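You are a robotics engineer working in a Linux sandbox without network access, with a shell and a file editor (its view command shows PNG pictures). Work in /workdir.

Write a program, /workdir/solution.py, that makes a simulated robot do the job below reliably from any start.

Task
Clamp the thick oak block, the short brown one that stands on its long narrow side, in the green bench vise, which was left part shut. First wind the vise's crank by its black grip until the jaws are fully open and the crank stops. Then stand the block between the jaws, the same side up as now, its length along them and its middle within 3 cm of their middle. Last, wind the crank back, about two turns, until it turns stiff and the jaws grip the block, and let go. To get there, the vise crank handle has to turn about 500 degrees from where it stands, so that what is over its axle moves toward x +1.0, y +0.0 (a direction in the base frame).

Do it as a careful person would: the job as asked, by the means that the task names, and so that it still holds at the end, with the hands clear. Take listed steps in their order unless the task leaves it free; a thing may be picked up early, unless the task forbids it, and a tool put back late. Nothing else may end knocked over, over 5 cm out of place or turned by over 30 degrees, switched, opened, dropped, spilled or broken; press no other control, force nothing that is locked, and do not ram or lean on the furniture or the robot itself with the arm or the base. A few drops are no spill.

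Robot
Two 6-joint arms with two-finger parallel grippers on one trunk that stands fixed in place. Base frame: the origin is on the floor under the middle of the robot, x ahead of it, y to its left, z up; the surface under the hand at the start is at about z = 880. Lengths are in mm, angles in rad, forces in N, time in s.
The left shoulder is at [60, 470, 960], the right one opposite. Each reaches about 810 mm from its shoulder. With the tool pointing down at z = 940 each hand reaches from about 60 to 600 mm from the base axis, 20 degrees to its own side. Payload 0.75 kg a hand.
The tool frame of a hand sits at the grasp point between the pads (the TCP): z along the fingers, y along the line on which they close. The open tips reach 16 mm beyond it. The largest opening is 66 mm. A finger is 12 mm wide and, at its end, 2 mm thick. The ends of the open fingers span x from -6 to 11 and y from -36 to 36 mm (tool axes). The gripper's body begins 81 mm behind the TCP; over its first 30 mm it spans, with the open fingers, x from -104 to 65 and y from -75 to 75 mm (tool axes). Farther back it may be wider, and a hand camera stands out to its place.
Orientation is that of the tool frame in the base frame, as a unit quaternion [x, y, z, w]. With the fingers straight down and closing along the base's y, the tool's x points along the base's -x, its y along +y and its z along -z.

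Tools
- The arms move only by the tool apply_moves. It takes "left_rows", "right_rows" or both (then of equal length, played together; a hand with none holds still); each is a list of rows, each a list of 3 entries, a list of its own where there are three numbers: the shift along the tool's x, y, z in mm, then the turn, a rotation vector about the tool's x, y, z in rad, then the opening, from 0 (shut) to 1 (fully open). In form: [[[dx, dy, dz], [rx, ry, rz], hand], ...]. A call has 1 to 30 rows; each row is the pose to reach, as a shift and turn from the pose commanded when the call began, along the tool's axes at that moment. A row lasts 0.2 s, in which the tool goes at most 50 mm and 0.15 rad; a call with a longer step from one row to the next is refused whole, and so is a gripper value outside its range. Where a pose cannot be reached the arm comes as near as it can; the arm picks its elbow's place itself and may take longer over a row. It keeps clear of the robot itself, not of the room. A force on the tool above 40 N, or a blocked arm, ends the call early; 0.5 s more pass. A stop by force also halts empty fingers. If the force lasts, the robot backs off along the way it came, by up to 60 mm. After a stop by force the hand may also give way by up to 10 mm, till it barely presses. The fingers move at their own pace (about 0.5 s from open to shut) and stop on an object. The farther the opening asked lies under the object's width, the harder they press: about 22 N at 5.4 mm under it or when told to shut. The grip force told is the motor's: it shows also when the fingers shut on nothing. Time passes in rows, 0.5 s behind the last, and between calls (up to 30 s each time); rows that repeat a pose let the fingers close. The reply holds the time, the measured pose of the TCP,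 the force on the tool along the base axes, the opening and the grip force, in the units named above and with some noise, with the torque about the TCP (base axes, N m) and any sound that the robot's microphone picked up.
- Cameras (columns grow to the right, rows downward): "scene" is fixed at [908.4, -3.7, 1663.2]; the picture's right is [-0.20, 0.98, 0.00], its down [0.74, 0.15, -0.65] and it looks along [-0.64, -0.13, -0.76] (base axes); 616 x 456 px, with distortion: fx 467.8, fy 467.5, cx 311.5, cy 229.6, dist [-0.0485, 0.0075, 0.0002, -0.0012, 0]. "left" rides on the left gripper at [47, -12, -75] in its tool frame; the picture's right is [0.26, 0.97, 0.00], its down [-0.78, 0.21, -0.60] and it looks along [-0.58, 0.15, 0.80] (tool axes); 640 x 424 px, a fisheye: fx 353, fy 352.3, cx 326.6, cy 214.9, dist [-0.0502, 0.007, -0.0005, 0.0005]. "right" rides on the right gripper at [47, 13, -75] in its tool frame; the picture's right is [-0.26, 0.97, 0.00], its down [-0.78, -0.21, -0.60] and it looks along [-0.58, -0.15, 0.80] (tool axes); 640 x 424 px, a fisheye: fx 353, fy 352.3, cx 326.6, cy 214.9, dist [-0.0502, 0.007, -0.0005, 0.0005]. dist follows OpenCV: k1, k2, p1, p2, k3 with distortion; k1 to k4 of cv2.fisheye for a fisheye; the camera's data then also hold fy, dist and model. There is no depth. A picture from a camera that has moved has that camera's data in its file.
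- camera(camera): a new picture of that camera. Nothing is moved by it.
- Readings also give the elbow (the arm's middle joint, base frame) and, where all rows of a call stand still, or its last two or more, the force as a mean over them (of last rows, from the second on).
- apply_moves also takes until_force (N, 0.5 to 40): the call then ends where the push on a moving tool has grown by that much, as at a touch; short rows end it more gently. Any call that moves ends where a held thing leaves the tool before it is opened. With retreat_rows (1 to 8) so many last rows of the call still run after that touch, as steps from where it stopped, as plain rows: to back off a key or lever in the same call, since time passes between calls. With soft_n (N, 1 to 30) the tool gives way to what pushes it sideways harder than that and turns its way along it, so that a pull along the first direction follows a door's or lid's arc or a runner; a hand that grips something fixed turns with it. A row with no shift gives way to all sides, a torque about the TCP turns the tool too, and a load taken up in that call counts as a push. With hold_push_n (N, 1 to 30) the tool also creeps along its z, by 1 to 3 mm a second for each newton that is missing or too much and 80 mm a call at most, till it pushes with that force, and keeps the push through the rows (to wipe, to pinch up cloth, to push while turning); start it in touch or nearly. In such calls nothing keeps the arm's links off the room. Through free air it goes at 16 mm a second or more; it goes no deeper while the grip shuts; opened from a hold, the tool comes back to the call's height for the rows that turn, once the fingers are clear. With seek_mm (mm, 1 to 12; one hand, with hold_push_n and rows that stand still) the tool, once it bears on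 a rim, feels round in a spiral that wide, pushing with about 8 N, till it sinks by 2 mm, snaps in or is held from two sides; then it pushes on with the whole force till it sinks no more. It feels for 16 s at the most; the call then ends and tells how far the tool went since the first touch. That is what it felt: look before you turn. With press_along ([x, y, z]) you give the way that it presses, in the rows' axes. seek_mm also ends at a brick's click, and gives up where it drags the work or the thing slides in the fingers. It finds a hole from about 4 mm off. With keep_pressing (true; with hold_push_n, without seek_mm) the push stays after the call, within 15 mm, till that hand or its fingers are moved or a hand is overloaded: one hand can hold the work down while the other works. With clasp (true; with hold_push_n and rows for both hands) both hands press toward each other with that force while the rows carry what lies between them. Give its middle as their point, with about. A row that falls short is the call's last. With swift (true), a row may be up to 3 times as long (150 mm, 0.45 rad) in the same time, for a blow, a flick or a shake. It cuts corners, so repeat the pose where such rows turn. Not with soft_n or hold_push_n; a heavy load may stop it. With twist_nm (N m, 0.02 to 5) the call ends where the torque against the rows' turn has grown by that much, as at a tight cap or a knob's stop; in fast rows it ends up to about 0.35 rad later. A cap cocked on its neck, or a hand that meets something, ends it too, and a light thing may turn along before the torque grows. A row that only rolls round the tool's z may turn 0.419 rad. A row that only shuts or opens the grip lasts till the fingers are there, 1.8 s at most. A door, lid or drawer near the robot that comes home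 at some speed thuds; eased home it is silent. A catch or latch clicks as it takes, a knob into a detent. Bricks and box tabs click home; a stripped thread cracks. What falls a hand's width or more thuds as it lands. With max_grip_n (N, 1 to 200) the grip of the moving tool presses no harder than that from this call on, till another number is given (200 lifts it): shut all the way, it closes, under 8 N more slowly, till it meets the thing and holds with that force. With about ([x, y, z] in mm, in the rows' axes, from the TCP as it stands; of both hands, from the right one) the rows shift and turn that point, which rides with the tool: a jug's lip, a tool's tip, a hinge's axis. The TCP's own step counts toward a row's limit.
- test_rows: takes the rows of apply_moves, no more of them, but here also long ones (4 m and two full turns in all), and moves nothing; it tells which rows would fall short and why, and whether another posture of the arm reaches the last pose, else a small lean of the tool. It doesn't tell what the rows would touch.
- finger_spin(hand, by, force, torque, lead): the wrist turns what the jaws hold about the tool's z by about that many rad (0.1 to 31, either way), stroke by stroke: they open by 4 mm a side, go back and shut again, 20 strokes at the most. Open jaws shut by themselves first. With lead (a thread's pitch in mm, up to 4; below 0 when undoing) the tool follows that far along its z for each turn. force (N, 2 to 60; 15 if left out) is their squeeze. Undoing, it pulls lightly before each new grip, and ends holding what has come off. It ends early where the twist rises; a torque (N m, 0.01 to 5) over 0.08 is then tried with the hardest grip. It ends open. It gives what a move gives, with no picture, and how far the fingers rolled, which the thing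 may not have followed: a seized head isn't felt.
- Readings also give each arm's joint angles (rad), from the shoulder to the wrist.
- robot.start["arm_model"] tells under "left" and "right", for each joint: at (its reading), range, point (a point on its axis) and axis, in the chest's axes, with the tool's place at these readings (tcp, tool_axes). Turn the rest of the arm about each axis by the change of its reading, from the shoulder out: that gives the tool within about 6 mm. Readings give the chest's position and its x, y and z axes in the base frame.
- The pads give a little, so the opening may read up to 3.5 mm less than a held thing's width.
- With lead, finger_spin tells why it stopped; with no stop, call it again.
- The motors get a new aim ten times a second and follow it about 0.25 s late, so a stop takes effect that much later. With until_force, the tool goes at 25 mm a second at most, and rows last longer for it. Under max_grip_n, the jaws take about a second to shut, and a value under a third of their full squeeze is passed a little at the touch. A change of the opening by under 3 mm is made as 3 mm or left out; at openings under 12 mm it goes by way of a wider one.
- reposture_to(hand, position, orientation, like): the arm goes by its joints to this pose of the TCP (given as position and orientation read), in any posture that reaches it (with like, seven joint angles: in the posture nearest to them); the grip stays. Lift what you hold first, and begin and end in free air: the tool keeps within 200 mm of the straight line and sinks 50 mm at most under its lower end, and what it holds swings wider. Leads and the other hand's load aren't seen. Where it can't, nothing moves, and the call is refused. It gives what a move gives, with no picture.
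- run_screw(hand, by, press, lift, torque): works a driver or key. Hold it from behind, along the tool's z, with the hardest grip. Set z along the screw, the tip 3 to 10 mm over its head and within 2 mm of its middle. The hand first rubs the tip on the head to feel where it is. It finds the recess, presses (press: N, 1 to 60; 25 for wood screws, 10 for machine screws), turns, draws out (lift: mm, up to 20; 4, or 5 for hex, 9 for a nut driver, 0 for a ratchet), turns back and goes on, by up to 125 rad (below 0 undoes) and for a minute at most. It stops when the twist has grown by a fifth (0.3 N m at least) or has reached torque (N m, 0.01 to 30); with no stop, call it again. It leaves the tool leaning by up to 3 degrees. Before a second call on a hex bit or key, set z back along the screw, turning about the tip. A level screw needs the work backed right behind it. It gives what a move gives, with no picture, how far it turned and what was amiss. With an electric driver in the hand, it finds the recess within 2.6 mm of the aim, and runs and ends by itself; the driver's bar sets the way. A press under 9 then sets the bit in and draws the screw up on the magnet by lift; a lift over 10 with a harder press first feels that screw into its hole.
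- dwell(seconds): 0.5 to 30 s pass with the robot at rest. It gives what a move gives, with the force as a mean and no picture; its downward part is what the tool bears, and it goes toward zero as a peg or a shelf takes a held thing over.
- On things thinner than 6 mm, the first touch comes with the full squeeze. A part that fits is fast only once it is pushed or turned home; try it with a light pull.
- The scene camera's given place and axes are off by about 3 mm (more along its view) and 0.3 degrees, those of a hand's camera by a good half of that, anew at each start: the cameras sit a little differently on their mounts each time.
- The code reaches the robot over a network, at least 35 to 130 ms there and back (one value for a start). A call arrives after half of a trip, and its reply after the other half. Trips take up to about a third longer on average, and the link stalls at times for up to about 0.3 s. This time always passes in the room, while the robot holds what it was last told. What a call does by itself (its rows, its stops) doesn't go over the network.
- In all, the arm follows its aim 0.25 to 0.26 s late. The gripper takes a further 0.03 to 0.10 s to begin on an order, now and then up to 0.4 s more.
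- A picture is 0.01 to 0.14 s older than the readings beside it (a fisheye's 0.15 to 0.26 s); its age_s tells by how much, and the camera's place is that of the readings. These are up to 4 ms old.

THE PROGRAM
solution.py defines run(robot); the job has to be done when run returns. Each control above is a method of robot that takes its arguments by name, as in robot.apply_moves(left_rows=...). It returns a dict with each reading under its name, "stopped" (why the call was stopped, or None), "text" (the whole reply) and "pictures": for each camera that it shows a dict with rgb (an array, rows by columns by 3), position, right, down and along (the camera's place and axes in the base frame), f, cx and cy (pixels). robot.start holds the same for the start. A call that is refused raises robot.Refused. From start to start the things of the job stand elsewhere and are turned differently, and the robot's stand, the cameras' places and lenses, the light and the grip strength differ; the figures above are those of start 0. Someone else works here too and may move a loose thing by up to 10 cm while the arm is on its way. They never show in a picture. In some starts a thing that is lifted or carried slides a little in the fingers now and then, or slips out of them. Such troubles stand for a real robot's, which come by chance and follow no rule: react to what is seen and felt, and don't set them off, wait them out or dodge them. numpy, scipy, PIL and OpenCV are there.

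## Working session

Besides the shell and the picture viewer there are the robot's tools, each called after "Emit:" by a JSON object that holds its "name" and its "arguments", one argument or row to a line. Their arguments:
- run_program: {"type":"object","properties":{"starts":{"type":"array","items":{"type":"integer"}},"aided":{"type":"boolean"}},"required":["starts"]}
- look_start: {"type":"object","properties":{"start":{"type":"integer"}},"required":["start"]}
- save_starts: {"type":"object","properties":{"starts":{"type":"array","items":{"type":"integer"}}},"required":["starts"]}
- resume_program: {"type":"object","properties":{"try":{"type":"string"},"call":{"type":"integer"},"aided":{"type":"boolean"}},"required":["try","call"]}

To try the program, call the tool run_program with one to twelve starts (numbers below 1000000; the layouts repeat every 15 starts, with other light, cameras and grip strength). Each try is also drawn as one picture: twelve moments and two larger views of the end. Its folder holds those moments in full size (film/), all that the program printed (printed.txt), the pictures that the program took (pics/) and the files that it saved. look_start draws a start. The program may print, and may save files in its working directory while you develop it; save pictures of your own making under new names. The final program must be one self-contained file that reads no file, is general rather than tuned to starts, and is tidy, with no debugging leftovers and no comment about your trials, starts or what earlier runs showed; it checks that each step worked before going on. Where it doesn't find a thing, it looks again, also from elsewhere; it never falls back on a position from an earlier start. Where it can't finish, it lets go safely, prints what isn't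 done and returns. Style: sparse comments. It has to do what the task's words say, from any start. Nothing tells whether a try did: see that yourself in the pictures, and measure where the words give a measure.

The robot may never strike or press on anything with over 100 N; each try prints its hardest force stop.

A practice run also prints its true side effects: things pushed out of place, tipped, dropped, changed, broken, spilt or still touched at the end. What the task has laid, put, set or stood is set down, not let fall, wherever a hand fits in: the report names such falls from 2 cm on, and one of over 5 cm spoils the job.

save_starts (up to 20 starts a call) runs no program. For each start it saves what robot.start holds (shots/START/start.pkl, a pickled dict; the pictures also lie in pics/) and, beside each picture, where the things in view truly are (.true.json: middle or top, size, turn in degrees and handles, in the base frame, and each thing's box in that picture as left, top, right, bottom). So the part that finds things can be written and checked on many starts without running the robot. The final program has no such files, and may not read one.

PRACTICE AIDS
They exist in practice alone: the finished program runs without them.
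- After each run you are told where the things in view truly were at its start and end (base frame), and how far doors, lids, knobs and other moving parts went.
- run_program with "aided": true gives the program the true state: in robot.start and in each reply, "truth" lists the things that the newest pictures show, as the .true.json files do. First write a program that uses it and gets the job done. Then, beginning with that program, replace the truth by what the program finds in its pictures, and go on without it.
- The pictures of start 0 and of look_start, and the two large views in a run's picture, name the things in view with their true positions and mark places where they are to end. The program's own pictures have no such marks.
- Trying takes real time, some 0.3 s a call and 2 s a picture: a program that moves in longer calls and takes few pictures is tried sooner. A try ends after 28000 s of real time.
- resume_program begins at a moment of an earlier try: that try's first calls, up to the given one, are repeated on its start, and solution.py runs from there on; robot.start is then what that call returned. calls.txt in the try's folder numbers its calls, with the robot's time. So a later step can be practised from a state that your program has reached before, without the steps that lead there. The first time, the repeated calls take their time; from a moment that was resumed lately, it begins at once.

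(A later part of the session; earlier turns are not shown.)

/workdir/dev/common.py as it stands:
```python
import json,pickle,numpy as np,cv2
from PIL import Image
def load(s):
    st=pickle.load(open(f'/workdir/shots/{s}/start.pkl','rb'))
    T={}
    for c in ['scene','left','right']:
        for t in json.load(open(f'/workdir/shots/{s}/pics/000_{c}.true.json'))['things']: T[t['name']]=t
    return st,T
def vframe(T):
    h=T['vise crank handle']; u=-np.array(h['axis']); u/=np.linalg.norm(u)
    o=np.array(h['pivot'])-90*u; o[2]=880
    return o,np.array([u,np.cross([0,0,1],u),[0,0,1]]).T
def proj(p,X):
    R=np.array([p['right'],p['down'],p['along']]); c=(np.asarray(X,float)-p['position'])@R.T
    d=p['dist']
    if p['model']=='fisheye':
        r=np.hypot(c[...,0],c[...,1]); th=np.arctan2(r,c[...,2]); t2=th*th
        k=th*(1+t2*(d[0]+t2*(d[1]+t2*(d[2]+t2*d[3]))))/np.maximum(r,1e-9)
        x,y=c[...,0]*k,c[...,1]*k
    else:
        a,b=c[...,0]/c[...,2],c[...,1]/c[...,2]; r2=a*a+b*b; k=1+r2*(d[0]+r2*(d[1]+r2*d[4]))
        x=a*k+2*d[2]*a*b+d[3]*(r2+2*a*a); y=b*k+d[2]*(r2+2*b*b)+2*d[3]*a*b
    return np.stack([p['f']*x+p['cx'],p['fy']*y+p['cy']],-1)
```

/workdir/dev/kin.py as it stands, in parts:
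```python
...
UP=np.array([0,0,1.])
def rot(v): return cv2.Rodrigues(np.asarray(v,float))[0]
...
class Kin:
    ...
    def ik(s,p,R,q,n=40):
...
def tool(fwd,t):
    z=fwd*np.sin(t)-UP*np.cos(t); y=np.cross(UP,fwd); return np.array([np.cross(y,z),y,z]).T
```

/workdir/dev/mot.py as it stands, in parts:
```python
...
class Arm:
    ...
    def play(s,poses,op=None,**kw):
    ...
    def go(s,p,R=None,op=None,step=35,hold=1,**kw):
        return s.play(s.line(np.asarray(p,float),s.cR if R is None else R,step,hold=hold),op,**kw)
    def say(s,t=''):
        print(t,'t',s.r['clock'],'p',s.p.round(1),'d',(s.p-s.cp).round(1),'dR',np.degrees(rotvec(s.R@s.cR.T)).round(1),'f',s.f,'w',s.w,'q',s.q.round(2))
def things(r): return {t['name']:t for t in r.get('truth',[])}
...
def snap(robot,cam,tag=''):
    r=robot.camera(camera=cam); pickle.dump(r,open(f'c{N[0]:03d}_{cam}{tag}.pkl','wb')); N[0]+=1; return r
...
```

Emit:
{"name": "run_program", "arguments": {
  "starts": [0],
  "aided": true
}}

```text
start 0: the program ran to its end; ended at 26 s after 27 calls; force stops 0; side effects: none; picture: runs/002_start0/film.png
truly, at the start (base frame, mm): vise crank handle middle [358.0, -59.0, 925.0], turned to 500.0 degrees (shut 0.0, open 2880.0); oak corner block middle [605.0, -222.0, 922.0], turned 0.0 degrees; vise jaws top [370.0, -203.0, 960.0], turned 180.0 degrees; vise sliding jaw middle [370.0, -175.0, 960.0], slid to 8.3 (shut 0.0, open 48.0)
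truly, at the end (base frame, mm): vise crank handle middle [389.0, -55.0, 939.0], turned to 265.7 degrees (shut 0.0, open 2880.0); oak corner block middle [605.0, -222.0, 922.0], turned 0.0 degrees; vise jaws top [370.0, -199.0, 960.0], turned 180.0 degrees; vise sliding jaw middle [370.0, -171.0, 960.0], slid to 4.4 (shut 0.0, open 48.0)
truly, parts that move: vise crank handle turns from 0 (shut) to 2880 (open) degrees: 500 at the start, 265.7 to 500 on the way, 265.7 at the end; vise sliding jaw slides from 0 (shut) to 48 (open) mm: 8.3 at the start, 4.4 to 8.3 on the way, 4.4 at the end
7.   0.6 -8.1] dR [ 1.   0.6 -0.4] f [-16.3  13.5  -5.4] w 15.1 q [ 0.78  0.35  1.71  1.56  0.74 -1.89]
{'name': 'vise crank handle', 'centre': [366.0, -57.0, 959.0], 'handles': [[354.0, -16.0, 1018.0]], 'moves': 'turns', 'axis': [0.0, -1.0, 0.0], 'pivot': [370.0, -111.0, 940.0], 'now': 371.4, 'shut_open': [0.0, 2880.0]}
-40 t 18.3 p [416.1 -14.3 994.6] d [-7.8  0.7 -2.9] dR [ 0.4  0.7 -0.8] f [-21.3  15.1  -1.7] w 14.0 q [ 0.69  0.5   1.52  1.49  0.83 -1.85]
{'name': 'vise crank handle', 'centre': [380.0, -56.0, 956.0], 'handles': [[411.0, -15.0, 1008.0]], 'moves': 'turns', 'axis': [0.0, -1.0, 0.0], 'pivot': [370.0, -110.0, 940.0], 'now': 328.8, 'shut_open': [0.0, 2880.0]}
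-85 t 20.2 p [449.2 -13.8 950.1] d [-3.   1.2  6.9] dR [-0.5  0.2  0. ] f [-15.1  10.6   5.7] w 11.7 q [ 0.65  0.64  1.44  1.56  0.85 -1.96]
{'name': 'vise crank handle', 'centre': [388.0, -56.0, 947.0], 'handles': [[444.0, -15.0, 970.0]], 'moves': 'turns', 'axis': [0.0, -1.0, 0.0], 'pivot': [370.0, -110.0, 940.0], 'now': 292.4, 'shut_open': [0.0, 2880.0]}
STOP stopped in row 6 (left hand): the held thing left the tool; the commanded pose is now the measured one
-130 t 22.8 p [437.4 -16.  892.8] d [0. 0. 0.] dR [0. 0. 0.] f [-0.1 -1.6  1. ] w 0.0 q [ 0.67  0.72  1.51  1.71  0.83 -2.19]
{'name': 'vise crank handle', 'centre': [389.0, -55.0, 939.0], 'handles': [[450.0, -14.0, 934.0]], 'moves': 'turns', 'axis': [0.0, -1.0, 0.0], 'pivot': [370.0, -109.0, 940.0], 'now': 265.7, 'shut_open': [0.0, 2880.0]}
clock: 22.8
left_position: [437.4, -16.0, 892.8]
left_orientation: [0.579, 0.575, -0.404, 0.414]
left_ft_force: [-0.1, -1.6, 1.0]
left_torque: [0.25, -0.09, 0.16]
left_width: 0.0
left_grasp_force: 16.9
left_joint angles: [0.67, 0.724, 0.0, 1.513, 1.714, 0.834, -2.189]
left_elbow: [251.0, 319.0, 1144.9]
right_position: [309.0, -174.2, 1126.3]
right_orientation: [-0.001, 1.0, -0.005, -0.001]
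right_ft_force: [0.2, 0.3, 0.8]
right_torque: [0.04, 0.03, 0.01]
right_width: 66.1
right_grasp_force: 0.2
right_joint angles: [0.874, 0.133, 0.0, 1.182, -0.005, 1.838, 0.871]
right_elbow: [123.0, -393.9, 1250.1]
left joints allow a turn about the tool's z of: [0.873, -5.236]
chest position: [-0.0, 0.1, 960.1]
chest axes: [[1.0, 0.0, 0.0], [0.0, 1.0, 0.0], [0.0, 0.0, 1.0]]
stopped in row 6 (left hand): the held thing left the tool; the commanded pose is now the measured one
 t 26.2 p [437.1  56.4 908.6] d [ -0.3  -2.8 -11.6] dR [0.4 1.6 0.3] f [14.  -9.8 -7.4] w 65.5 q [ 0.54  0.59  1.72  1.66  0.94 -2.22]
```

```bash
cd /workdir/runs/002_start0; ls . pics film | head -80 | tr '\n' ' '; cut -c1-260 printed.txt | grep -v -e '^right_' -e '^chest' -e "^{'name" | head -60; cat calls.txt | head -5
```

```text
.: c000_left.pkl c001_left.pkl c002_left.pkl c003_left.pkl c004_scene.pkl c005_left.pkl c006_left.pkl c007_left.pkl c008_left.pkl c009_left.pkl c010_left.pkl c011_left.pkl c012_scene.pkl c013_left.pkl calls.txt film film.png pics printed.txt solution.py  film: 00_0s.png 01_6s.png 02_6s.png 03_9s.png 04_9s.png 05_14s.png 06_14s.png 07_20s.png 08_20s.png 09_23s.png 10_23s.png 11_26s.png  pics: 000_left.json 000_left.png 000_right.json 000_right.png 000_scene.json 000_scene.png 002_left.json 002_left.png 005_left.json 005_left.png 007_left.json 007_left.png 009_left.json 009_left.png 010_scene.json 010_scene.png 012_left.json 012_left.png 014_left.json 014_left.png 017_left.json 017_left.png 019_left.json 019_left.png 021_left.json 021_left.png 024_left.json 024_left.png 026_left.json 026_left.png 027_scene.json 027_scene.png 030_left.json 030_left.png clock: 4.0
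left_position: [316.7, 95.8, 1005.5]
left_orientation: [0.579, 0.576, -0.405, 0.411]
left_ft_force: [-0.5, -1.8, 5.3]
left_torque: [0.31, -0.15, 0.2]
left_width: 66.1
left_grasp_force: 0.1
left_joint angles: [0.628, 0.065, 0.0, 2.164, 1.674, 0.867, -2.164]
left_elbow: [124.1, 424.0, 1256.1]
left joints allow a turn about the tool's z of: [0.873, -5.236]
 t 4.0 p [ 316.7   95.8 1005.5] d [-1.9 -1.2  6.8] dR [-0.5 -0.5  0.1] f [-0.5 -1.8  5.3] w 66.1 q [ 0.63  0.06  2.16  1.67  0.87 -2.16]
 t 5.5 p [317.1  60.2 908.7] d [-1.5  0.   2.6] dR [0.  0.  0.5] f [-9.   9.2  5. ] w 66.1 q [ 0.71  0.36  2.15  1.97  0.87 -2.52]
taken [{'name': 'vise crank handle', 'centre': [358.0, -59.0, 925.0], 'handles': [[319.0, -18.0, 879.0]], 'moves': 'turns', 'axis': [0.0, -1.0, 0.0], 'pivot': [370.0, -113.0, 940.0], 'now': 500.0, 'shut_open': [0.0, 2880.0]}, {'name': 'oak corner block', 'cent
 t 6.9 p [316.1  22.6 896.2] d [-2.5  0.   3.8] dR [-0.3  0.1  0.2] f [-7.9 10.6  5.1] w 66.1 q [ 0.79  0.45  2.05  2.04  0.83 -2.54]
 t 8.4 p [318.8 -14.7 879.3] d [-2.3  0.3  4.4] dR [-0.1  0.   0.2] f [-7.5 12.2  5.7] w 66.1 q [ 0.86  0.56  1.92  2.09  0.79 -2.54]
 t 10.7 p [320.6 -15.  879.1] d [-0.5  0.   4.2] dR [-0.2 -0.   0.1] f [-8.3  9.7  5.7] w 17.5 q [ 0.85  0.56  1.92  2.09  0.79 -2.53]
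clock: 10.7
left_position: [320.6, -15.0, 879.1]
left_orientation: [0.578, 0.579, -0.406, 0.407]
left_ft_force: [-8.3, 9.7, 5.7]
left_mean force: [-7.85, 9.7, 5.64]
left_torque: [0.22, -0.04, 0.42]
left_width: 17.5
left_grasp_force: 21.7
left_joint angles: [0.852, 0.559, 0.0, 1.916, 2.086, 0.787, -2.534]
left_elbow: [198.1, 312.0, 1183.3]
left joints allow a turn about the tool's z of: [0.524, -5.585]
95 t 12.6 p [297.3 -14.  914.2] d [  4.5   1.  -15. ] dR [1.2 1.7 0.8] f [ 14.6 -15.  -14.3] w 15.7 q [ 0.9   0.43  1.98  2.05  0.71 -2.41]
50 t 14.5 p [302.6 -13.9 964.2] d [ -8.6   1.1 -23.4] dR [ 2.2  1.5 -0.8] f [ -9.5   9.8 -10.2] w 15.7 q [ 0.88  0.32  1.91  1.78  0.67 -2.13]
5 t 16.4 p [ 358.5  -14.4 1007.8] d [-7.   0.6 -8.1] dR [ 1.   0.6 -0.4] f [-16.3  13.5  -5.4] w 15.1 q [ 0.78  0.35  1.71  1.56  0.74 -1.89]
-40 t 18.3 p [416.1 -14.3 994.6] d [-7.8  0.7 -2.9] dR [ 0.4  0.7 -0.8] f [-21.3  15.1  -1.7] w 14.0 q [ 0.69  0.5   1.52  1.49  0.83 -1.85]
-85 t 20.2 p [449.2 -13.8 950.1] d [-3.   1.2  6.9] dR [-0.5  0.2  0. ] f [-15.1  10.6   5.7] w 11.7 q [ 0.65  0.64  1.44  1.56  0.85 -1.96]
STOP stopped in row 6 (left hand): the held thing left the tool; the commanded pose is now the measured one
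-130 t 22.8 p [437.4 -16.  892.8] d [0. 0. 0.] dR [0. 0. 0.] f [-0.1 -1.6  1. ] w 0.0 q [ 0.67  0.72  1.51  1.71  0.83 -2.19]
clock: 22.8
left_position: [437.4, -16.0, 892.8]
left_orientation: [0.579, 0.575, -0.404, 0.414]
left_ft_force: [-0.1, -1.6, 1.0]
left_torque: [0.25, -0.09, 0.16]
left_width: 0.0
left_grasp_force: 16.9
left_joint angles: [0.67, 0.724, 0.0, 1.513, 1.714, 0.834, -2.189]
left_elbow: [251.0, 319.0, 1144.9]
left joints allow a turn about the tool's z of: [0.873, -5.236]
stopped in row 6 (left hand): the held thing left the tool; the commanded pose is now the measured one
 t 26.2 p [437.1  56.4 908.6] d [ -0.3  -2.8 -11.6] dR [0.4 1.6 0.3] f [14.  -9.8 -7.4] w 65.5 q [ 0.54  0.59  1.72  1.66  0.94 -2.22]
1 4.0 s apply_moves
2 4.1 s camera
3 5.5 s apply_moves
4 5.6 s camera
5 6.9 s apply_moves
```

View /workdir/runs/002_start0/film.png

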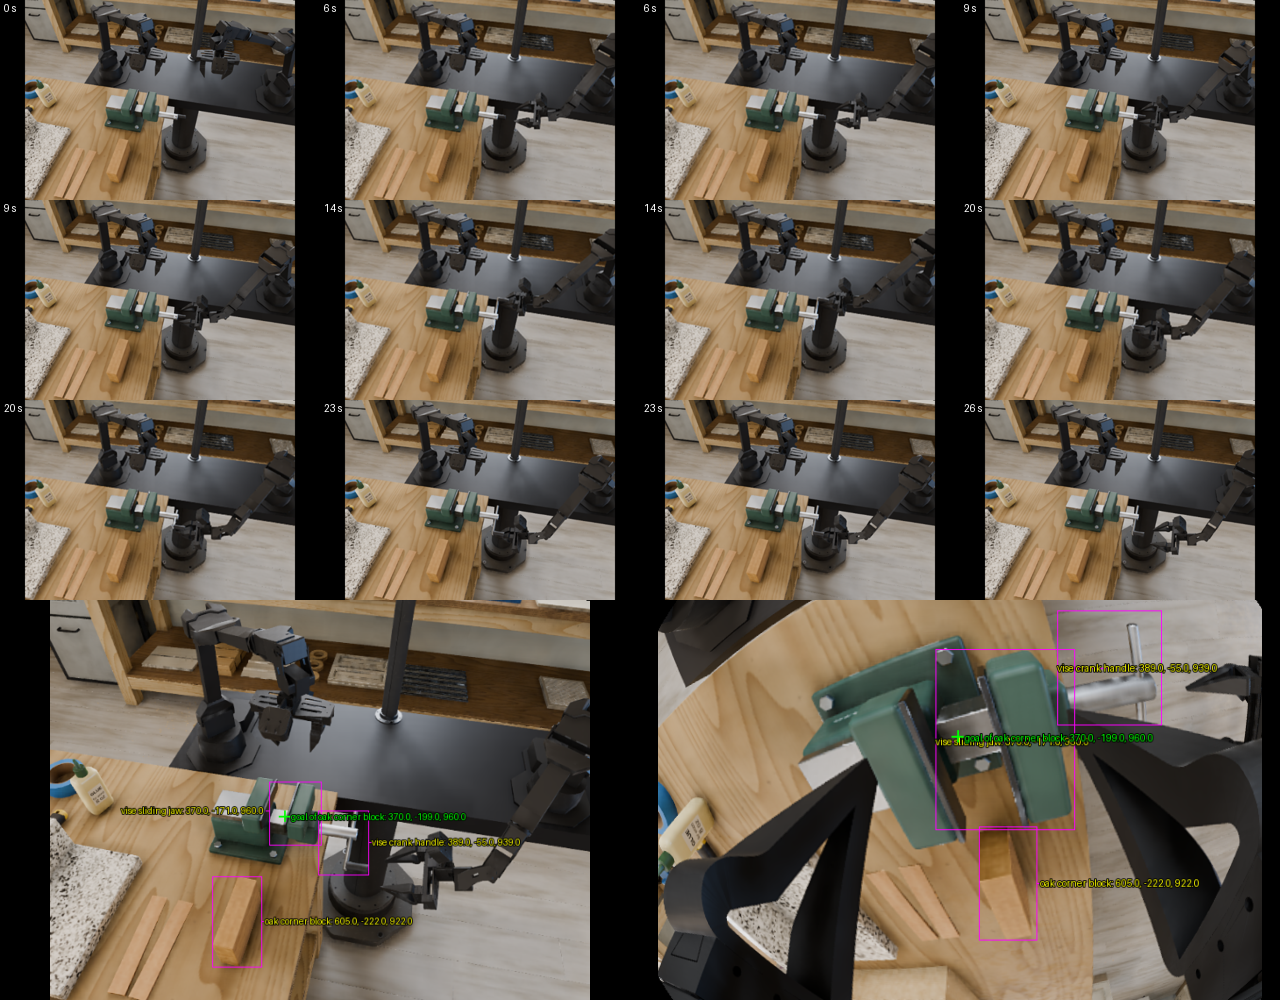

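```bash
cd /workdir/dev; cat > mont.py <<'E'
import sys,glob
from PIL import Image,ImageDraw
def mont(fs,cols=3,k=1.0,out='/workdir/pics/m.png'):
    w,h=int(640*k),int(440*k); W=Image.new('RGB',(w*cols,h*((len(fs)+cols-1)//cols)))
    for i,f in enumerate(fs):
        im=Image.open(f).convert('RGB') if isinstance(f,str) else Image.fromarray(f)
        s=min(w/im.width,h/im.height); im=im.resize((int(im.width*s),int(im.height*s)),Image.LANCZOS)
        if isinstance(f,str): ImageDraw.Draw(im).text((3,3),'/'.join(f.split('/')[-3::2]),fill=(255,255,0))
        W.paste(im,((i%cols)*w,(i//cols)*h))
    W.save(out)
if __name__=='__main__': mont(sys.argv[3:],int(sys.argv[1]),float(sys.argv[2]))
E
cd ../runs/002_start0/pics; python3 /workdir/dev/mont.py 3 0.85 002_left.png 005_left.png 009_left.png 012_left.png 014_left.png 017_left.png 019_left.png 021_left.png 024_left.png; grep "^{'name" ../printed.txt | sed 's/.*handles//' | cut -c1-140
```

```text
': [[292.0, -18.0, 923.0]], 'moves': 'turns', 'axis': [0.0, -1.0, 0.0], 'pivot': [370.0, -113.0, 940.0], 'now': 462.4, 'shut_open': [0.0, 28
': [[298.0, -17.0, 975.0]], 'moves': 'turns', 'axis': [0.0, -1.0, 0.0], 'pivot': [370.0, -112.0, 940.0], 'now': 424.4, 'shut_open': [0.0, 28
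': [[354.0, -16.0, 1018.0]], 'moves': 'turns', 'axis': [0.0, -1.0, 0.0], 'pivot': [370.0, -111.0, 940.0], 'now': 371.4, 'shut_open': [0.0, 2
': [[411.0, -15.0, 1008.0]], 'moves': 'turns', 'axis': [0.0, -1.0, 0.0], 'pivot': [370.0, -110.0, 940.0], 'now': 328.8, 'shut_open': [0.0, 2
': [[444.0, -15.0, 970.0]], 'moves': 'turns', 'axis': [0.0, -1.0, 0.0], 'pivot': [370.0, -110.0, 940.0], 'now': 292.4, 'shut_open': [0.0, 28
': [[450.0, -14.0, 934.0]], 'moves': 'turns', 'axis': [0.0, -1.0, 0.0], 'pivot': [370.0, -109.0, 940.0], 'now': 265.7, 'shut_open': [0.0, 28
```

View /workdir/pics/m.png

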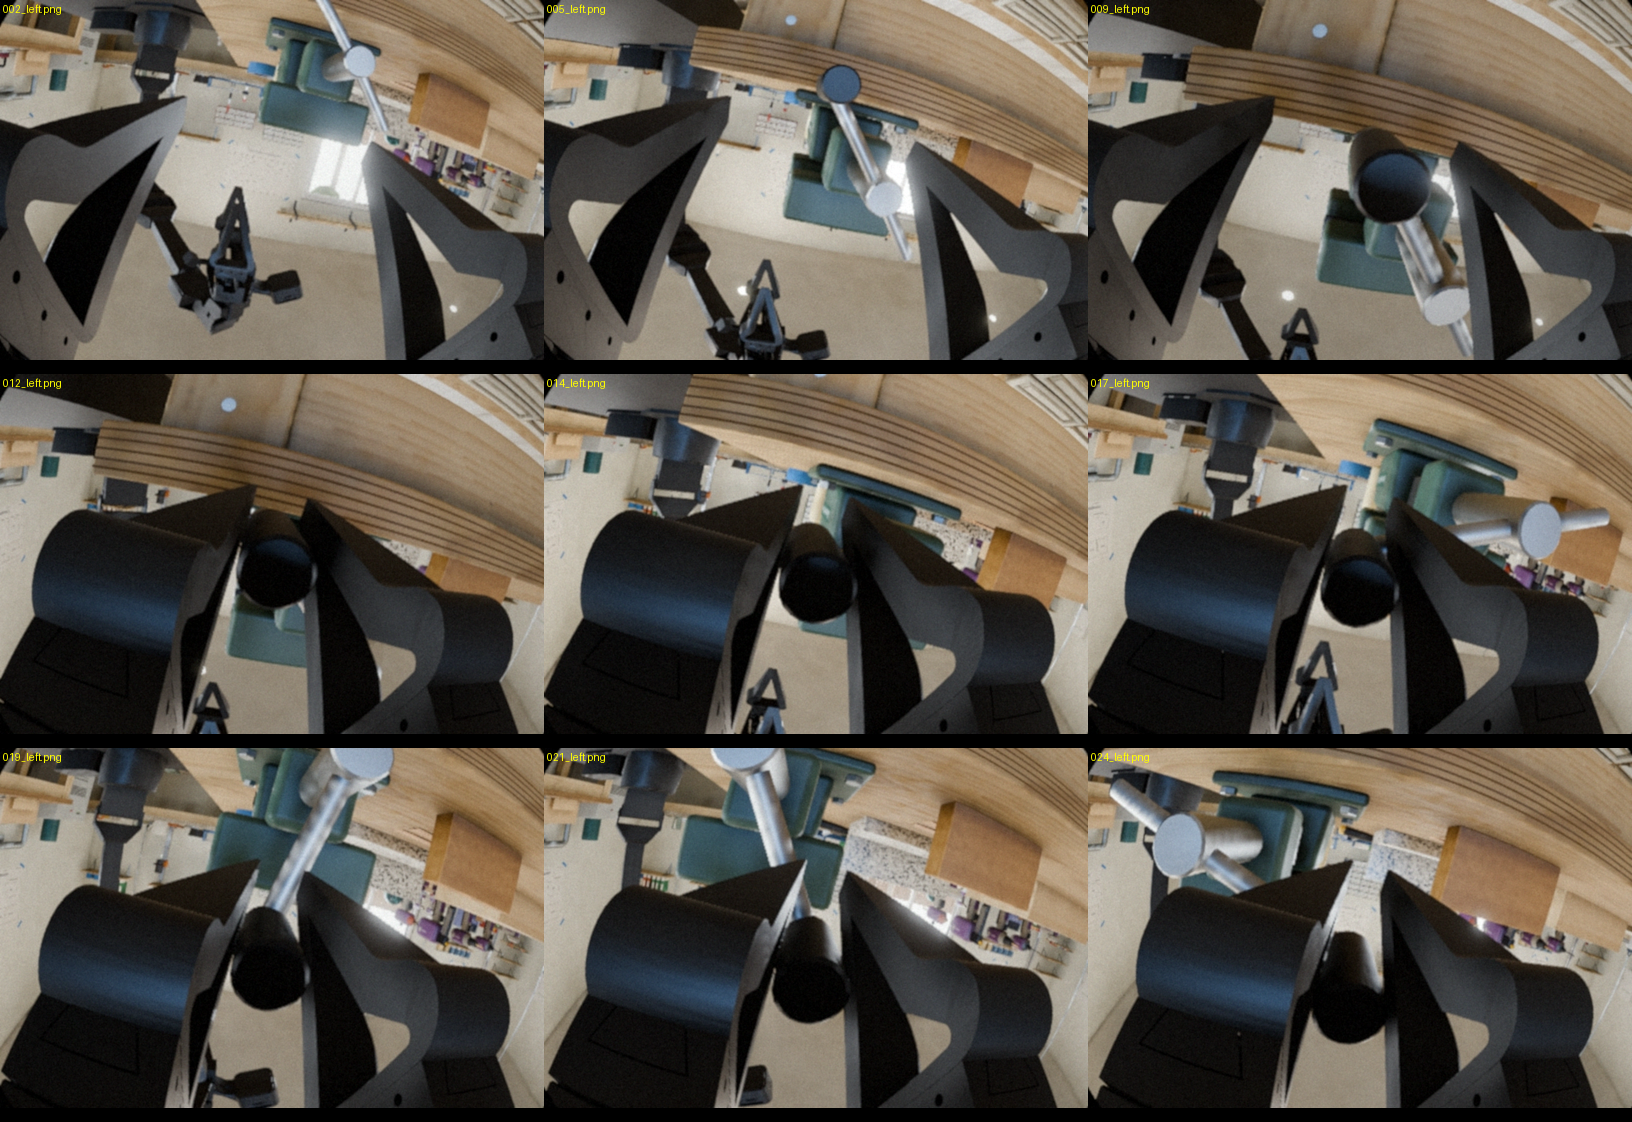

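```bash
cd /workdir/dev && cat > t2.py <<'E'
from common import *
from kin import *
np.set_printoptions(precision=2,suppress=True,linewidth=200)
for s in (1,14):
    st,T=load(s); o,V=vframe(T); K=Kin(st,'left'); u,v=V[:,0],V[:,1]
    for t in (30,45,60,70,80,105,120):
      for ph in (-90,-60,-30,0,30,60,90):
        R=rot(u*np.radians(ph))@tool(-u,np.radians(t)); best=None
        for q0 in (K.at,[0.8,0,2.6,0,-0.8,0],[0.8,0,2.6,1.5,1,-1.5],[0.8,0,2.6,-1.5,1,1.5],[0.8,0,2.6,1.5,-1,-1.5],[0.8,0,2.6,-1.5,-1,1.5]):
            q=np.array(q0,float);Q=[];E=[]
            for a in np.radians(np.arange(140,140+361,15)):
                q,e=K.ik(o+u*190+UP*60+80*(UP*np.cos(a)+v*np.sin(a)),R,q); Q.append(q);E.append(e)
                if e>1: break
            Q=np.array(Q)
            if max(E)>1: continue
            m=min((Q-K.rng[:,0]).min(),(K.rng[:,1]-Q).min()); sp=np.abs(np.diff(Q,axis=0)).max()
            if sp<0.6 and (best is None or m>best[0]): best=(m,sp,Q)
        if best: print(s,'t',t,'ph',ph,'margin %.2f step %.2f'%best[:2],best[2].min(0),best[2].max(0))
E
python3 t2.py
```

```text
1 t 30 ph -90 margin 0.43 step 0.10 [ 1.24  0.05  2.19 -1.64  1.55  0.9 ] [ 1.69  0.67  2.57 -1.23  1.77  1.49]
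1 t 30 ph -60 margin 0.52 step 0.11 [ 1.14 -0.24  2.22 -1.52  1.08  0.8 ] [ 1.64  0.32  2.59 -1.07  1.47  1.46]
1 t 30 ph -30 margin 0.51 step 0.18 [ 0.84 -0.44  2.25 -1.33  0.55  0.44] [ 1.48  0.01  2.6  -0.75  1.12  1.36]
1 t 30 ph 0 margin 0.50 step 0.38 [ 0.43 -0.49  2.26 -0.47  0.16 -0.63] [ 1.18 -0.15  2.61  0.41  0.85  0.71]
1 t 30 ph 30 margin 0.50 step 0.19 [ 0.12 -0.45  2.27  0.74  0.52 -1.36] [ 0.78 -0.    2.6   1.37  1.1  -0.4 ]
1 t 30 ph 60 margin 0.51 step 0.11 [-0.05 -0.26  2.25  1.09  1.05 -1.48] [ 0.48  0.31  2.6   1.56  1.45 -0.79]
1 t 30 ph 90 margin 0.44 step 0.10 [-0.1   0.04  2.22  1.24  1.54 -1.51] [ 0.38  0.67  2.58  1.68  1.76 -0.91]
1 t 45 ph -90 margin 0.36 step 0.12 [ 1.17 -0.08  2.38 -1.96  1.44  0.94] [ 1.73  0.66  2.75 -1.42  1.64  1.66]
1 t 45 ph -60 margin 0.35 step 0.15 [ 1.07 -0.37  2.41 -1.95  0.95  0.92] [ 1.69  0.33  2.76 -1.29  1.33  1.78]
1 t 45 ph -30 margin 0.34 step 0.33 [ 0.76 -0.57  2.44 -2.11  0.34  0.63] [ 1.55  0.02  2.77 -0.97  0.96  1.99]
1 t 45 ph 30 margin 0.33 step 0.38 [ 0.06 -0.58  2.46  0.96  0.3  -2.01] [ 0.87  0.01  2.77  2.2   0.93 -0.58]
1 t 45 ph 60 margin 0.34 step 0.15 [-0.1  -0.39  2.44 -1.83 -1.31  1.34] [ 0.56  0.32  2.77 -1.14 -0.91  2.23]
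1 t 45 ph 90 margin 0.35 step 0.12 [-0.14 -0.1   2.41  1.44  1.42 -1.68] [ 0.45  0.66  2.76  2.02  1.63 -0.95]
1 t 60 ph -90 margin 0.21 step 0.16 [ 0.98 -0.24  2.57 -2.42  1.28  0.99] [ 1.74  0.7   2.89 -1.66  1.74  1.82]
1 t 60 ph -60 margin 0.21 step 0.18 [ 0.88 -0.49  2.6  -2.51  0.8   1.1 ] [ 1.7   0.42  2.9  -1.58  1.37  2.1 ]
1 t 60 ph -30 margin 0.20 step 0.51 [ 0.6  -0.66  2.62  0.18 -1.04 -2.03] [ 1.59  0.17  2.9   1.72 -0.23 -0.65]
1 t 60 ph 30 margin 0.20 step 0.59 [ 0.02 -0.66  2.64 -1.71 -1.04  0.61] [ 1.05  0.17  2.9  -0.04 -0.19  2.06]
1 t 60 ph 60 margin 0.20 step 0.19 [-0.1  -0.51  2.62  1.61  0.75 -2.12] [ 0.77  0.42  2.9   2.59  1.38 -1.1 ]
1 t 60 ph 90 margin 0.21 step 0.16 [-0.14 -0.26  2.59  1.68  1.25 -1.83] [ 0.67  0.71  2.9   2.5   1.77 -1.  ]
1 t 70 ph -90 margin 0.16 step 0.18 [ 0.73 -0.34  2.68 -2.85  1.13  1.04] [ 1.71  0.76  2.95 -1.86  1.92  1.88]
1 t 70 ph -60 margin 0.16 step 0.24 [ 0.65 -0.54  2.71  0.19 -1.63 -1.86] [ 1.68  0.55  2.95  1.32 -0.73 -0.89]
1 t 70 ph -30 margin 0.16 step 0.49 [ 0.45 -0.67  2.74 -0.22 -1.41 -1.56] [ 1.58  0.39  2.94  1.32 -0.34 -0.41]
1 t 70 ph 30 margin 0.17 step 0.54 [ 0.03 -0.67  2.76 -1.28 -1.43  0.32] [ 1.2   0.38  2.94  0.33 -0.31  1.54]
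1 t 70 ph 60 margin 0.16 step 0.25 [-0.07 -0.55  2.74 -1.28 -1.65  0.89] [ 1.    0.56  2.94 -0.1  -0.69  1.85]
1 t 70 ph 90 margin 0.12 step 0.18 [-0.1  -0.36  2.71  1.9   1.1  -1.88] [ 0.93  0.77  2.95  2.93  1.94 -1.06]
1 t 80 ph -30 margin 0.02 step 0.36 [ 0.29 -0.61  2.84 -0.44 -1.81 -1.11] [ 1.55  0.64  2.94  0.95 -0.56 -0.3 ]
1 t 80 ph 0 margin 0.05 step 0.41 [ 0.18 -0.64  2.86 -0.7  -1.78 -0.49] [ 1.46  0.6   2.92  0.77 -0.49  0.43]
1 t 80 ph 30 margin 0.01 step 0.36 [ 0.07 -0.62  2.86 -0.89 -1.82  0.24] [ 1.35  0.63  2.92  0.52 -0.54  1.07]
1 t 120 ph -90 margin 0.06 step 0.16 [-0.14 -0.26  2.59 -1.46 -1.77 -1.83] [ 0.67  0.71  2.9  -0.64 -1.25 -1.  ]
1 t 120 ph 90 margin 0.09 step 0.16 [ 0.98 -0.24  2.57  0.72 -1.74  0.99] [ 1.74  0.7   2.89  1.48 -1.28  1.83]
14 t 30 ph -90 margin 0.54 step 0.08 [ 0.98  0.1   2.19 -1.89  1.43  0.88] [ 1.47  0.68  2.46 -1.42  1.65  1.43]
14 t 30 ph -60 margin 0.65 step 0.11 [ 0.89 -0.15  2.2  -1.72  0.92  0.73] [ 1.42  0.35  2.46 -1.21  1.3   1.41]
14 t 30 ph -30 margin 0.65 step 0.20 [ 0.64 -0.29  2.17 -1.43  0.42  0.25] [ 1.23  0.08  2.45 -0.69  0.95  1.24]
14 t 30 ph 0 margin 0.68 step 0.26 [ 0.33 -0.32  2.11 -0.15  0.21 -0.83] [0.92 0.01 2.43 0.55 0.82 0.25]
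14 t 30 ph 30 margin 0.71 step 0.13 [ 0.09 -0.23  2.04  0.77  0.64 -1.28] [ 0.59  0.16  2.4   1.21  1.13 -0.58]
14 t 30 ph 60 margin 0.72 step 0.09 [-0.04 -0.04  1.97  1.08  1.12 -1.33] [ 0.36  0.43  2.37  1.42  1.48 -0.79]
14 t 30 ph 90 margin 0.42 step 0.08 [-0.08  0.21  1.93  1.29  1.56 -1.31] [ 0.29  0.73  2.34  1.59  1.78 -0.82]
14 t 45 ph -90 margin 0.49 step 0.10 [ 0.87 -0.03  2.39 -2.26  1.29  0.96] [ 1.48  0.66  2.62 -1.66  1.58  1.58]
14 t 45 ph -60 margin 0.49 step 0.14 [ 0.78 -0.27  2.4  -2.23  0.76  0.91] [ 1.42  0.34  2.62 -1.47  1.16  1.74]
14 t 45 ph -30 margin 0.49 step 0.51 [ 0.54 -0.4   2.37 -2.47  0.18  0.42] [ 1.25  0.09  2.62 -0.9   0.72  2.05]
14 t 45 ph 30 margin 0.53 step 0.20 [ 0.04 -0.34  2.24 -2.1  -0.95  1.29] [ 0.62  0.16  2.58 -1.25 -0.48  2.31]
14 t 45 ph 60 margin 0.56 step 0.11 [-0.08 -0.16  2.18  1.31  1.01 -1.62] [ 0.4   0.4   2.55  1.81  1.32 -0.94]
14 t 45 ph 90 margin 0.54 step 0.09 [-0.11  0.08  2.14  1.47  1.44 -1.46] [ 0.32  0.68  2.53  1.88  1.63 -0.88]
14 t 60 ph -90 margin 0.31 step 0.12 [ 0.65 -0.15  2.57 -2.74  1.12  1.07] [ 1.43  0.68  2.73 -1.96  1.7   1.68]
14 t 60 ph -60 margin 0.38 step 0.19 [ 0.58 -0.35  2.58  0.31 -1.3  -1.93] [ 1.38  0.42  2.73  1.29 -0.64 -1.12]
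14 t 60 ph 30 margin 0.39 step 0.25 [ 0.02 -0.4   2.43  1.5   0.44 -2.37] [ 0.7   0.24  2.72  2.57  0.95 -1.3 ]
14 t 60 ph 60 margin 0.40 step 0.12 [-0.08 -0.25  2.38 -1.54 -1.26  1.21] [ 0.51  0.44  2.7  -0.85 -0.9   1.99]
14 t 60 ph 90 margin 0.41 step 0.11 [-0.11 -0.05  2.34  1.71  1.3  -1.61] [ 0.44  0.66  2.69  2.27  1.59 -0.96]
14 t 70 ph -90 margin 0.04 step 0.15 [ 0.46 -0.21  2.67  0.03 -1.79 -1.95] [ 1.34  0.7   2.76  0.92 -1.02 -1.45]
14 t 70 ph -60 margin 0.33 step 0.21 [ 0.41 -0.36  2.69 -0.08 -1.5  -1.63] [ 1.3   0.51  2.75  0.95 -0.65 -1.03]
14 t 70 ph -30 margin 0.34 step 0.34 [ 0.29 -0.45  2.65 -0.47 -1.25 -1.16] [ 1.18  0.36  2.77  0.84 -0.34 -0.23]
14 t 70 ph 0 margin 0.32 step 0.39 [ 0.14 -0.46  2.59 -1.06 -1.15 -0.24] [ 0.99  0.31  2.78  0.34 -0.28  0.83]
14 t 70 ph 30 margin 0.32 step 0.23 [ 0.02 -0.4   2.54 -1.28 -1.22  0.58] [ 0.79  0.37  2.78 -0.22 -0.52  1.44]
14 t 70 ph 60 margin 0.33 step 0.15 [-0.05 -0.28  2.49 -1.29 -1.42  1.06] [ 0.64  0.5   2.78 -0.49 -0.86  1.8 ]
14 t 70 ph 90 margin 0.33 step 0.13 [-0.08 -0.13  2.47  1.91  1.19 -1.68] [ 0.59  0.67  2.77  2.59  1.67 -1.03]
14 t 80 ph -60 margin 0.14 step 0.19 [ 0.24 -0.33  2.72 -0.42 -1.7  -1.32] [ 1.18  0.61  2.77  0.58 -0.77 -0.87]
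14 t 80 ph -30 margin 0.25 step 0.21 [ 0.19 -0.38  2.7  -0.59 -1.58 -0.77] [ 1.11  0.54  2.79  0.46 -0.63 -0.21]
14 t 80 ph 0 margin 0.30 step 0.22 [ 0.11 -0.38  2.66 -0.79 -1.52 -0.12] [ 1.01  0.51  2.8   0.25 -0.61  0.47]
14 t 80 ph 30 margin 0.29 step 0.19 [ 0.05 -0.35  2.62 -0.94 -1.54  0.48] [ 0.9   0.53  2.81  0.03 -0.71  1.08]
14 t 80 ph 60 margin 0.19 step 0.16 [ 0.01 -0.28  2.6  -1.   -1.64  0.97] [ 0.82  0.6   2.81 -0.12 -0.88  1.57]
14 t 80 ph 90 margin 0.09 step 0.14 [-0.01 -0.2   2.58  2.15  1.07 -1.7 ] [ 0.79  0.69  2.81  2.97  1.78 -1.14]
14 t 105 ph -90 margin 0.11 step 0.13 [-0.05 -0.17  2.52 -1.11 -1.73 -1.69] [ 0.68  0.68  2.8  -0.36 -1.12 -1.08]
14 t 105 ph 90 margin 0.00 step 0.15 [ 0.36 -0.23  2.7  -0.17 -1.83  1.26] [ 1.28  0.71  2.77  0.77 -0.98  1.68]
14 t 120 ph -90 margin 0.24 step 0.11 [-0.11 -0.05  2.34 -1.43 -1.59 -1.61] [ 0.44  0.66  2.69 -0.87 -1.3  -0.96]
14 t 120 ph 90 margin 0.14 step 0.12 [ 0.65 -0.15  2.57  0.39 -1.7   1.07] [ 1.43  0.68  2.73  1.18 -1.12  1.68]
```

```bash
cd /workdir/dev; grep -o "dict_keys.*" ../runs/002_start0/printed.txt | cut -c1-900; cat > e2.py <<'E'
def run(robot):
    T=things(robot.start); o,V=vframe(T); u,v=V[:,0],V[:,1]
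    B=o[1]>0
    L=Arm(robot,'left'); R=rot(u*np.radians(55 if B else -10))@tool(-u,np.radians(50))
    H=lambda a,uu=188:o+u*(uu+(500-np.degrees(a))/60)+UP*60+80*(UP*np.cos(a)+v*np.sin(a))
    a=np.radians(500)
    r=L.go(H(a)-R[:,2]*120+UP*60,R); L.say(); snap(robot,'left'); 
    r=L.go(H(a)-R[:,2]*50); L.say(); snap(robot,'left')
    off=L.cp-L.p+UP*8+R[:,2]*2
    r=L.go(H(a)+off,step=15); L.say(); snap(robot,'left'); snap(robot,'scene')
    r=L.go(L.cp,op=0,hold=4); L.say(); snap(robot,'left')
    for k in range(13):
        r=L.play([(H(a-np.radians(7.5*i))+off,R) for i in range(1,7)]); a-=np.radians(45); L.say('%.0f'%np.degrees(a))
        r2=snap(robot,'left'); h=things(r2).get('vise crank handle')
        if h: print('    now',h['now'],'handle-tcp in tool',L.R.T@(h['handles'][0]-L.p))
        if r['stopped']: break
    snap(robot,'scene')
    L.go(L.p,op=1,hold=3); L.go(L.cp-R[:,2]*80); L.say(); snap(robot,'left')
E
cat kin.py mot.py e2.py > ../solution.py
```

```text
dict_keys(['stopped', 'text', 'clock', 'left_position', 'left_orientation', 'left_ft_force', 'left_torque', 'left_width', 'left_grasp_force', 'left_joint angles', 'left_elbow', 'right_position', 'right_orientation', 'right_ft_force', 'right_torque', 'right_width', 'right_grasp_force', 'right_joint angles', 'right_elbow', "left joints allow a turn about the tool's z of", 'chest position', 'chest axes', 'truth', 'pictures']) [] 4.0289390087127686
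```

Emit:
{"name": "run_program", "arguments": {
  "starts": [0,1],
  "aided": true
}}

```text
start 0: the program ran to its end; ended at 37 s after 37 calls; force stops 1, the hardest at 40 N; side effects: none; picture: runs/003_start0/film.png
truly, at the start (base frame, mm): vise crank handle middle [358.0, -59.0, 925.0], turned to 500.0 degrees (shut 0.0, open 2880.0); oak corner block middle [605.0, -222.0, 922.0], turned 0.0 degrees; vise jaws top [370.0, -203.0, 960.0], turned 180.0 degrees; vise sliding jaw middle [370.0, -175.0, 960.0], slid to 8.3 (shut 0.0, open 48.0)
truly, at the end (base frame, mm): vise crank handle middle [370.0, -51.0, 959.0], turned to 0.0 degrees (shut 0.0, open 2880.0); oak corner block middle [605.0, -222.0, 922.0], turned 0.0 degrees; vise jaws top [370.0, -195.0, 960.0], turned 180.0 degrees; vise sliding jaw middle [370.0, -167.0, 960.0], slid to 0.0 (shut 0.0, open 48.0)
truly, parts that move: vise crank handle turns from 0 (shut) to 2880 (open) degrees: 500 at the start, -0 to 500 on the way, 0 at the end; vise sliding jaw slides from 0 (shut) to 48 (open) mm: 8.3 at the start, 0 to 8.3 on the way, 0 at the end
    now 468.3 handle-tcp in tool [ 0.72 -3.93  3.46]
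410 t 13.5 p [294.8 -16.  964.8] d [-15.    1.3 -28.8] dR [ 3.1  2.8 -1.2] f [-11.3   5.9 -14.2] w 19.8 q [ 0.99  0.27  1.76  0.82  0.49 -1.28]
    now 437.2 handle-tcp in tool [ 3.94 -3.6   5.16]
365 t 15.4 p [ 353.6  -18.9 1025.4] d [-10.5  -2.3   3.5] dR [-0.3  1.1 -0.2] f [-17.9  14.8  -3.5] w 20.0 q [ 0.88  0.29  1.54  0.76  0.65 -1.23]
    now 373.1 handle-tcp in tool [ 7.28 -2.73  2.28]
320 t 17.3 p [ 416.1  -17.9 1008. ] d [-6.4 -2.1  4.5] dR [-0.1  0.1 -0.4] f [-15.3  10.9  -1.9] w 17.8 q [ 0.78  0.44  1.37  0.79  0.72 -1.32]
    now 327.4 handle-tcp in tool [ 2.19 -3.24 -1.92]
275 t 19.2 p [449.1 -16.7 963.4] d [-1.7 -1.6 14.2] dR [-1.1 -0.2 -0.1] f [ 1.1 -1.2  8.6] w 15.8 q [ 0.74  0.56  1.34  0.91  0.69 -1.48]
    now 292.0 handle-tcp in tool [-4.69 -3.85 -5.97]
230 t 21.1 p [453.7  -8.  906.7] d [21.3  6.3 15.9] dR [-1.9 -0.9  3.4] f [ 28.2 -18.8   1.9] w 14.9 q [ 0.73  0.61  1.46  1.13  0.55 -1.72]
    now 254.2 handle-tcp in tool [-13.21  -4.83  -3.3 ]
185 t 23.1 p [394.8  -0.8 847. ] d [ 16.7  12.8 -15.5] dR [1.1 1.5 2.4] f [18.1 -3.8 -8.2] w 14.2 q [ 0.8   0.6   1.68  1.38  0.45 -1.97]
    now 192.9 handle-tcp in tool [-19.83  -4.98  -1.49]
140 t 25.0 p [329.4  -1.8 855.3] d [  9.7  11.  -25.6] dR [2.4 1.4 1.4] f [ 14.2  -4.  -15. ] w 13.1 q [ 0.92  0.48  1.86  1.51  0.36 -2.05]
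    now 142.5 handle-tcp in tool [-23.56  -5.25  -7.92]
95 t 26.9 p [298.1  -4.9 912.6] d [  6.7   7.2 -22.6] dR [2.2 1.3 1.4] f [  2.5   0.2 -12.1] w 12.2 q [ 0.99  0.32  1.89  1.2   0.34 -1.67]
    now 92.2 handle-tcp in tool [-23.45  -4.41 -11.91]
50 t 28.8 p [311.7  -5.1 961.1] d [  1.9   6.2 -32.5] dR [3.3 1.9 0.4] f [ -0.1   4.1 -16.9] w 12.1 q [ 0.96  0.27  1.78  0.84  0.48 -1.31]
    now 54.6 handle-tcp in tool [-22.68  -3.11 -13.25]
5 t 30.7 p [358.4  -5.1 999.9] d [ -5.7   5.5 -22. ] dR [ 2.4  1.5 -0.1] f [-16.7  20.5 -15.1] w 13.7 q [ 0.86  0.3   1.59  0.75  0.64 -1.26]
    now 12.1 handle-tcp in tool [-17.13  -2.63  -8.96]
STOP stopped in row 4 (left hand): the force on the tool passed its limit at 40 N (the readings are from after the stop); the commanded pose is now the measured one
-40 t 32.2 p [ 376.1   -7.5 1004. ] d [0. 0. 0.] dR [0. 0. 0.] f [ 9.3 -9.3  5.5] w 13.9 q [ 0.83  0.35  1.51  0.76  0.7  -1.32]
    now -0.0 handle-tcp in tool [-14.29  -3.25  -9.2 ]
 t 36.6 p [ 367.    51.4 1049. ] d [-0.2 -2.4 -5.6] dR [0.7 0.7 0.5] f [ 12.3 -13.6   1.1] w 66.1 q [ 0.75  0.16  1.63  0.74  0.82 -1.3 ]

start 1: the program ran to its end; ended at 28 s after 29 calls; force stops 1, the hardest at 53 N; side effects: none; picture: runs/003_start1/film.png
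truly, at the start (base frame, mm): vise crank handle middle [295.0, 211.0, 925.0], turned to 500.0 degrees (shut 0.0, open 2880.0); oak corner block middle [670.0, 298.0, 922.0], turned 45.0 degrees; vise jaws top [405.0, 118.0, 960.0], turned -135.0 degrees; vise sliding jaw middle [385.0, 138.0, 960.0], slid to 8.3 (shut 0.0, open 48.0)
truly, at the end (base frame, mm): vise crank handle middle [302.0, 225.0, 921.0], turned to 188.3 degrees (shut 0.0, open 2880.0); oak corner block middle [670.0, 298.0, 922.0], turned 45.0 degrees; vise sliding jaw middle [382.0, 142.0, 960.0], slid to 3.1 (shut 0.0, open 48.0)
truly, parts that move: vise crank handle turns from 0 (shut) to 2880 (open) degrees: 500 at the start, 187.8 to 500 on the way, 188.3 at the end; vise sliding jaw slides from 0 (shut) to 48 (open) mm: 8.3 at the start, 3.1 to 8.3 on the way, 3.1 at the end
 t 3.0 p [217.  323.5 985.3] d [ 1.  -0.1  2.3] dR [ 0.7 -1.  -0.1] f [-0.8 -3.4  8.5] w 66.0 q [-0.28 -0.56  2.8   1.21  1.4  -1.17]
 t 4.7 p [230.  259.9 900.6] d [2.1 0.3 3.4] dR [-0.1 -0.6 -0.1] f [-3.1  2.9  7.2] w 66.0 q [ 0.2  -0.02  2.88  1.83  1.1  -1.78]
 t 6.4 p [234.7 213.3 884.5] d [0.1 1.5 2. ] dR [ 0.2 -0.2 -0.1] f [-7.   5.5  5.6] w 66.0 q [ 0.48  0.12  2.81  2.15  1.06 -1.87]
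 t 8.6 p [234.7 213.  884.1] d [0.1 1.2 1.6] dR [ 0.2 -0.2 -0.2] f [-7.   5.9 11.6] w 19.2 q [ 0.49  0.12  2.8   2.15  1.06 -1.87]
455 t 10.5 p [217.3 195.9 928.2] d [ 3.3  3.5 -8.6] dR [1.1 0.9 1. ] f [  9.7  -3.4 -20.3] w 20.0 q [ 0.65 -0.18  2.8   2.16  0.82 -1.58]
    now 457.8 handle-tcp in tool [-0.98 -1.62  2.44]
410 t 12.4 p [226.9 206.9 985.8] d [ 0.4  1.  -9.4] dR [1.3 0.6 0.4] f [  5.4  -9.7 -13.1] w 19.8 q [ 0.56 -0.44  2.71  1.72  0.76 -1.09]
    now 412.8 handle-tcp in tool [-2.87 -1.77  1.22]
365 t 14.3 p [ 261.8  245.7 1018.5] d [-2.6  0.8 -5. ] dR [0.6 0.2 0.4] f [ -4.8 -13.5 -10.8] w 19.8 q [ 0.25 -0.46  2.6   1.44  1.   -0.93]
    now 371.7 handle-tcp in tool [-0.03 -2.31  6.31]
320 t 16.2 p [ 301.3  284.9 1012.7] d [-3.9 -1.8  7.6] dR [-0.8  0.3  0.5] f [-17.8   2.9   8.9] w 20.0 q [ 0.01 -0.3   2.52  1.38  1.2  -1.06]
    now 332.6 handle-tcp in tool [ 2.84 -2.64  7.45]
275 t 18.1 p [325.2 308.7 957.2] d [0.6 1.5 6.4] dR [-0.2  0.1  0.5] f [-3.2  9.4 12.7] w 19.5 q [-0.09 -0.06  2.52  1.4   1.22 -1.33]
    now 284.1 handle-tcp in tool [-2.41 -1.85  2.13]
230 t 20.1 p [314.6 298.5 896.5] d [3.5 3.8 4.1] dR [ 0.2 -0.5  0.7] f [-0.5 12.2  7.4] w 18.2 q [-0.05  0.15  2.6   1.56  1.17 -1.65]
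    now 242.6 handle-tcp in tool [-9.52 -0.83 -4.23]
185 t 22.0 p [282.2 266.8 857.4] d [10.1 10.  -6.7] dR [1.7 1.5 3.2] f [  7.9  17.  -11.7] w 16.1 q [ 0.14  0.26  2.72  1.87  1.11 -1.88]
    now 205.0 handle-tcp in tool [-15.87   0.92  -9.37]
STOP stopped in row 4 (left hand): the force on the tool passed its limit at 53 N (the readings are from after the stop); the commanded pose is now the measured one
140 t 23.4 p [263.3 250.5 849. ] d [0. 0. 0.] dR [0. 0. 0.] f [-1.6 -9.5  1.6] w 15.6 q [ 0.26  0.27  2.77  2.02  1.08 -1.95]
    now 188.1 handle-tcp in tool [-19.34   0.61 -10.31]
 t 27.5 p [252.7 325.6 876.6] d [ 2.9  2.  -1.9] dR [-0.6  1.2  1. ] f [ 10.2   0.3 -14.5] w 66.0 q [-0.21  0.09  2.82  1.49  1.14 -1.77]
```

```bash
cd /workdir/runs/003_start1; ls film pics | tr '\n' ' '; python3 /workdir/dev/mont.py 3 0.85 $(ls pics/*scene.png | tail -2) $(ls pics/*left.png | sed -n '2p;3p;4p;5p;9p;12p;13p')
```

```text
film: 00_0s.png 01_6s.png 02_6s.png 03_7s.png 04_12s.png 05_12s.png 06_18s.png 07_18s.png 08_23s.png 09_24s.png 10_24s.png 11_28s.png  pics: 000_left.json 000_left.png 000_right.json 000_right.png 000_scene.json 000_scene.png 002_left.json 002_left.png 004_left.json 004_left.png 007_left.json 007_left.png 008_scene.json 008_scene.png 010_left.json 010_left.png 012_left.json 012_left.png 015_left.json 015_left.png 017_left.json 017_left.png 019_left.json 019_left.png 022_left.json 022_left.png 024_left.json 024_left.png 026_left.json 026_left.png 029_left.json 029_left.png 030_scene.json 030_scene.png 033_left.json 033_left.png 
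```

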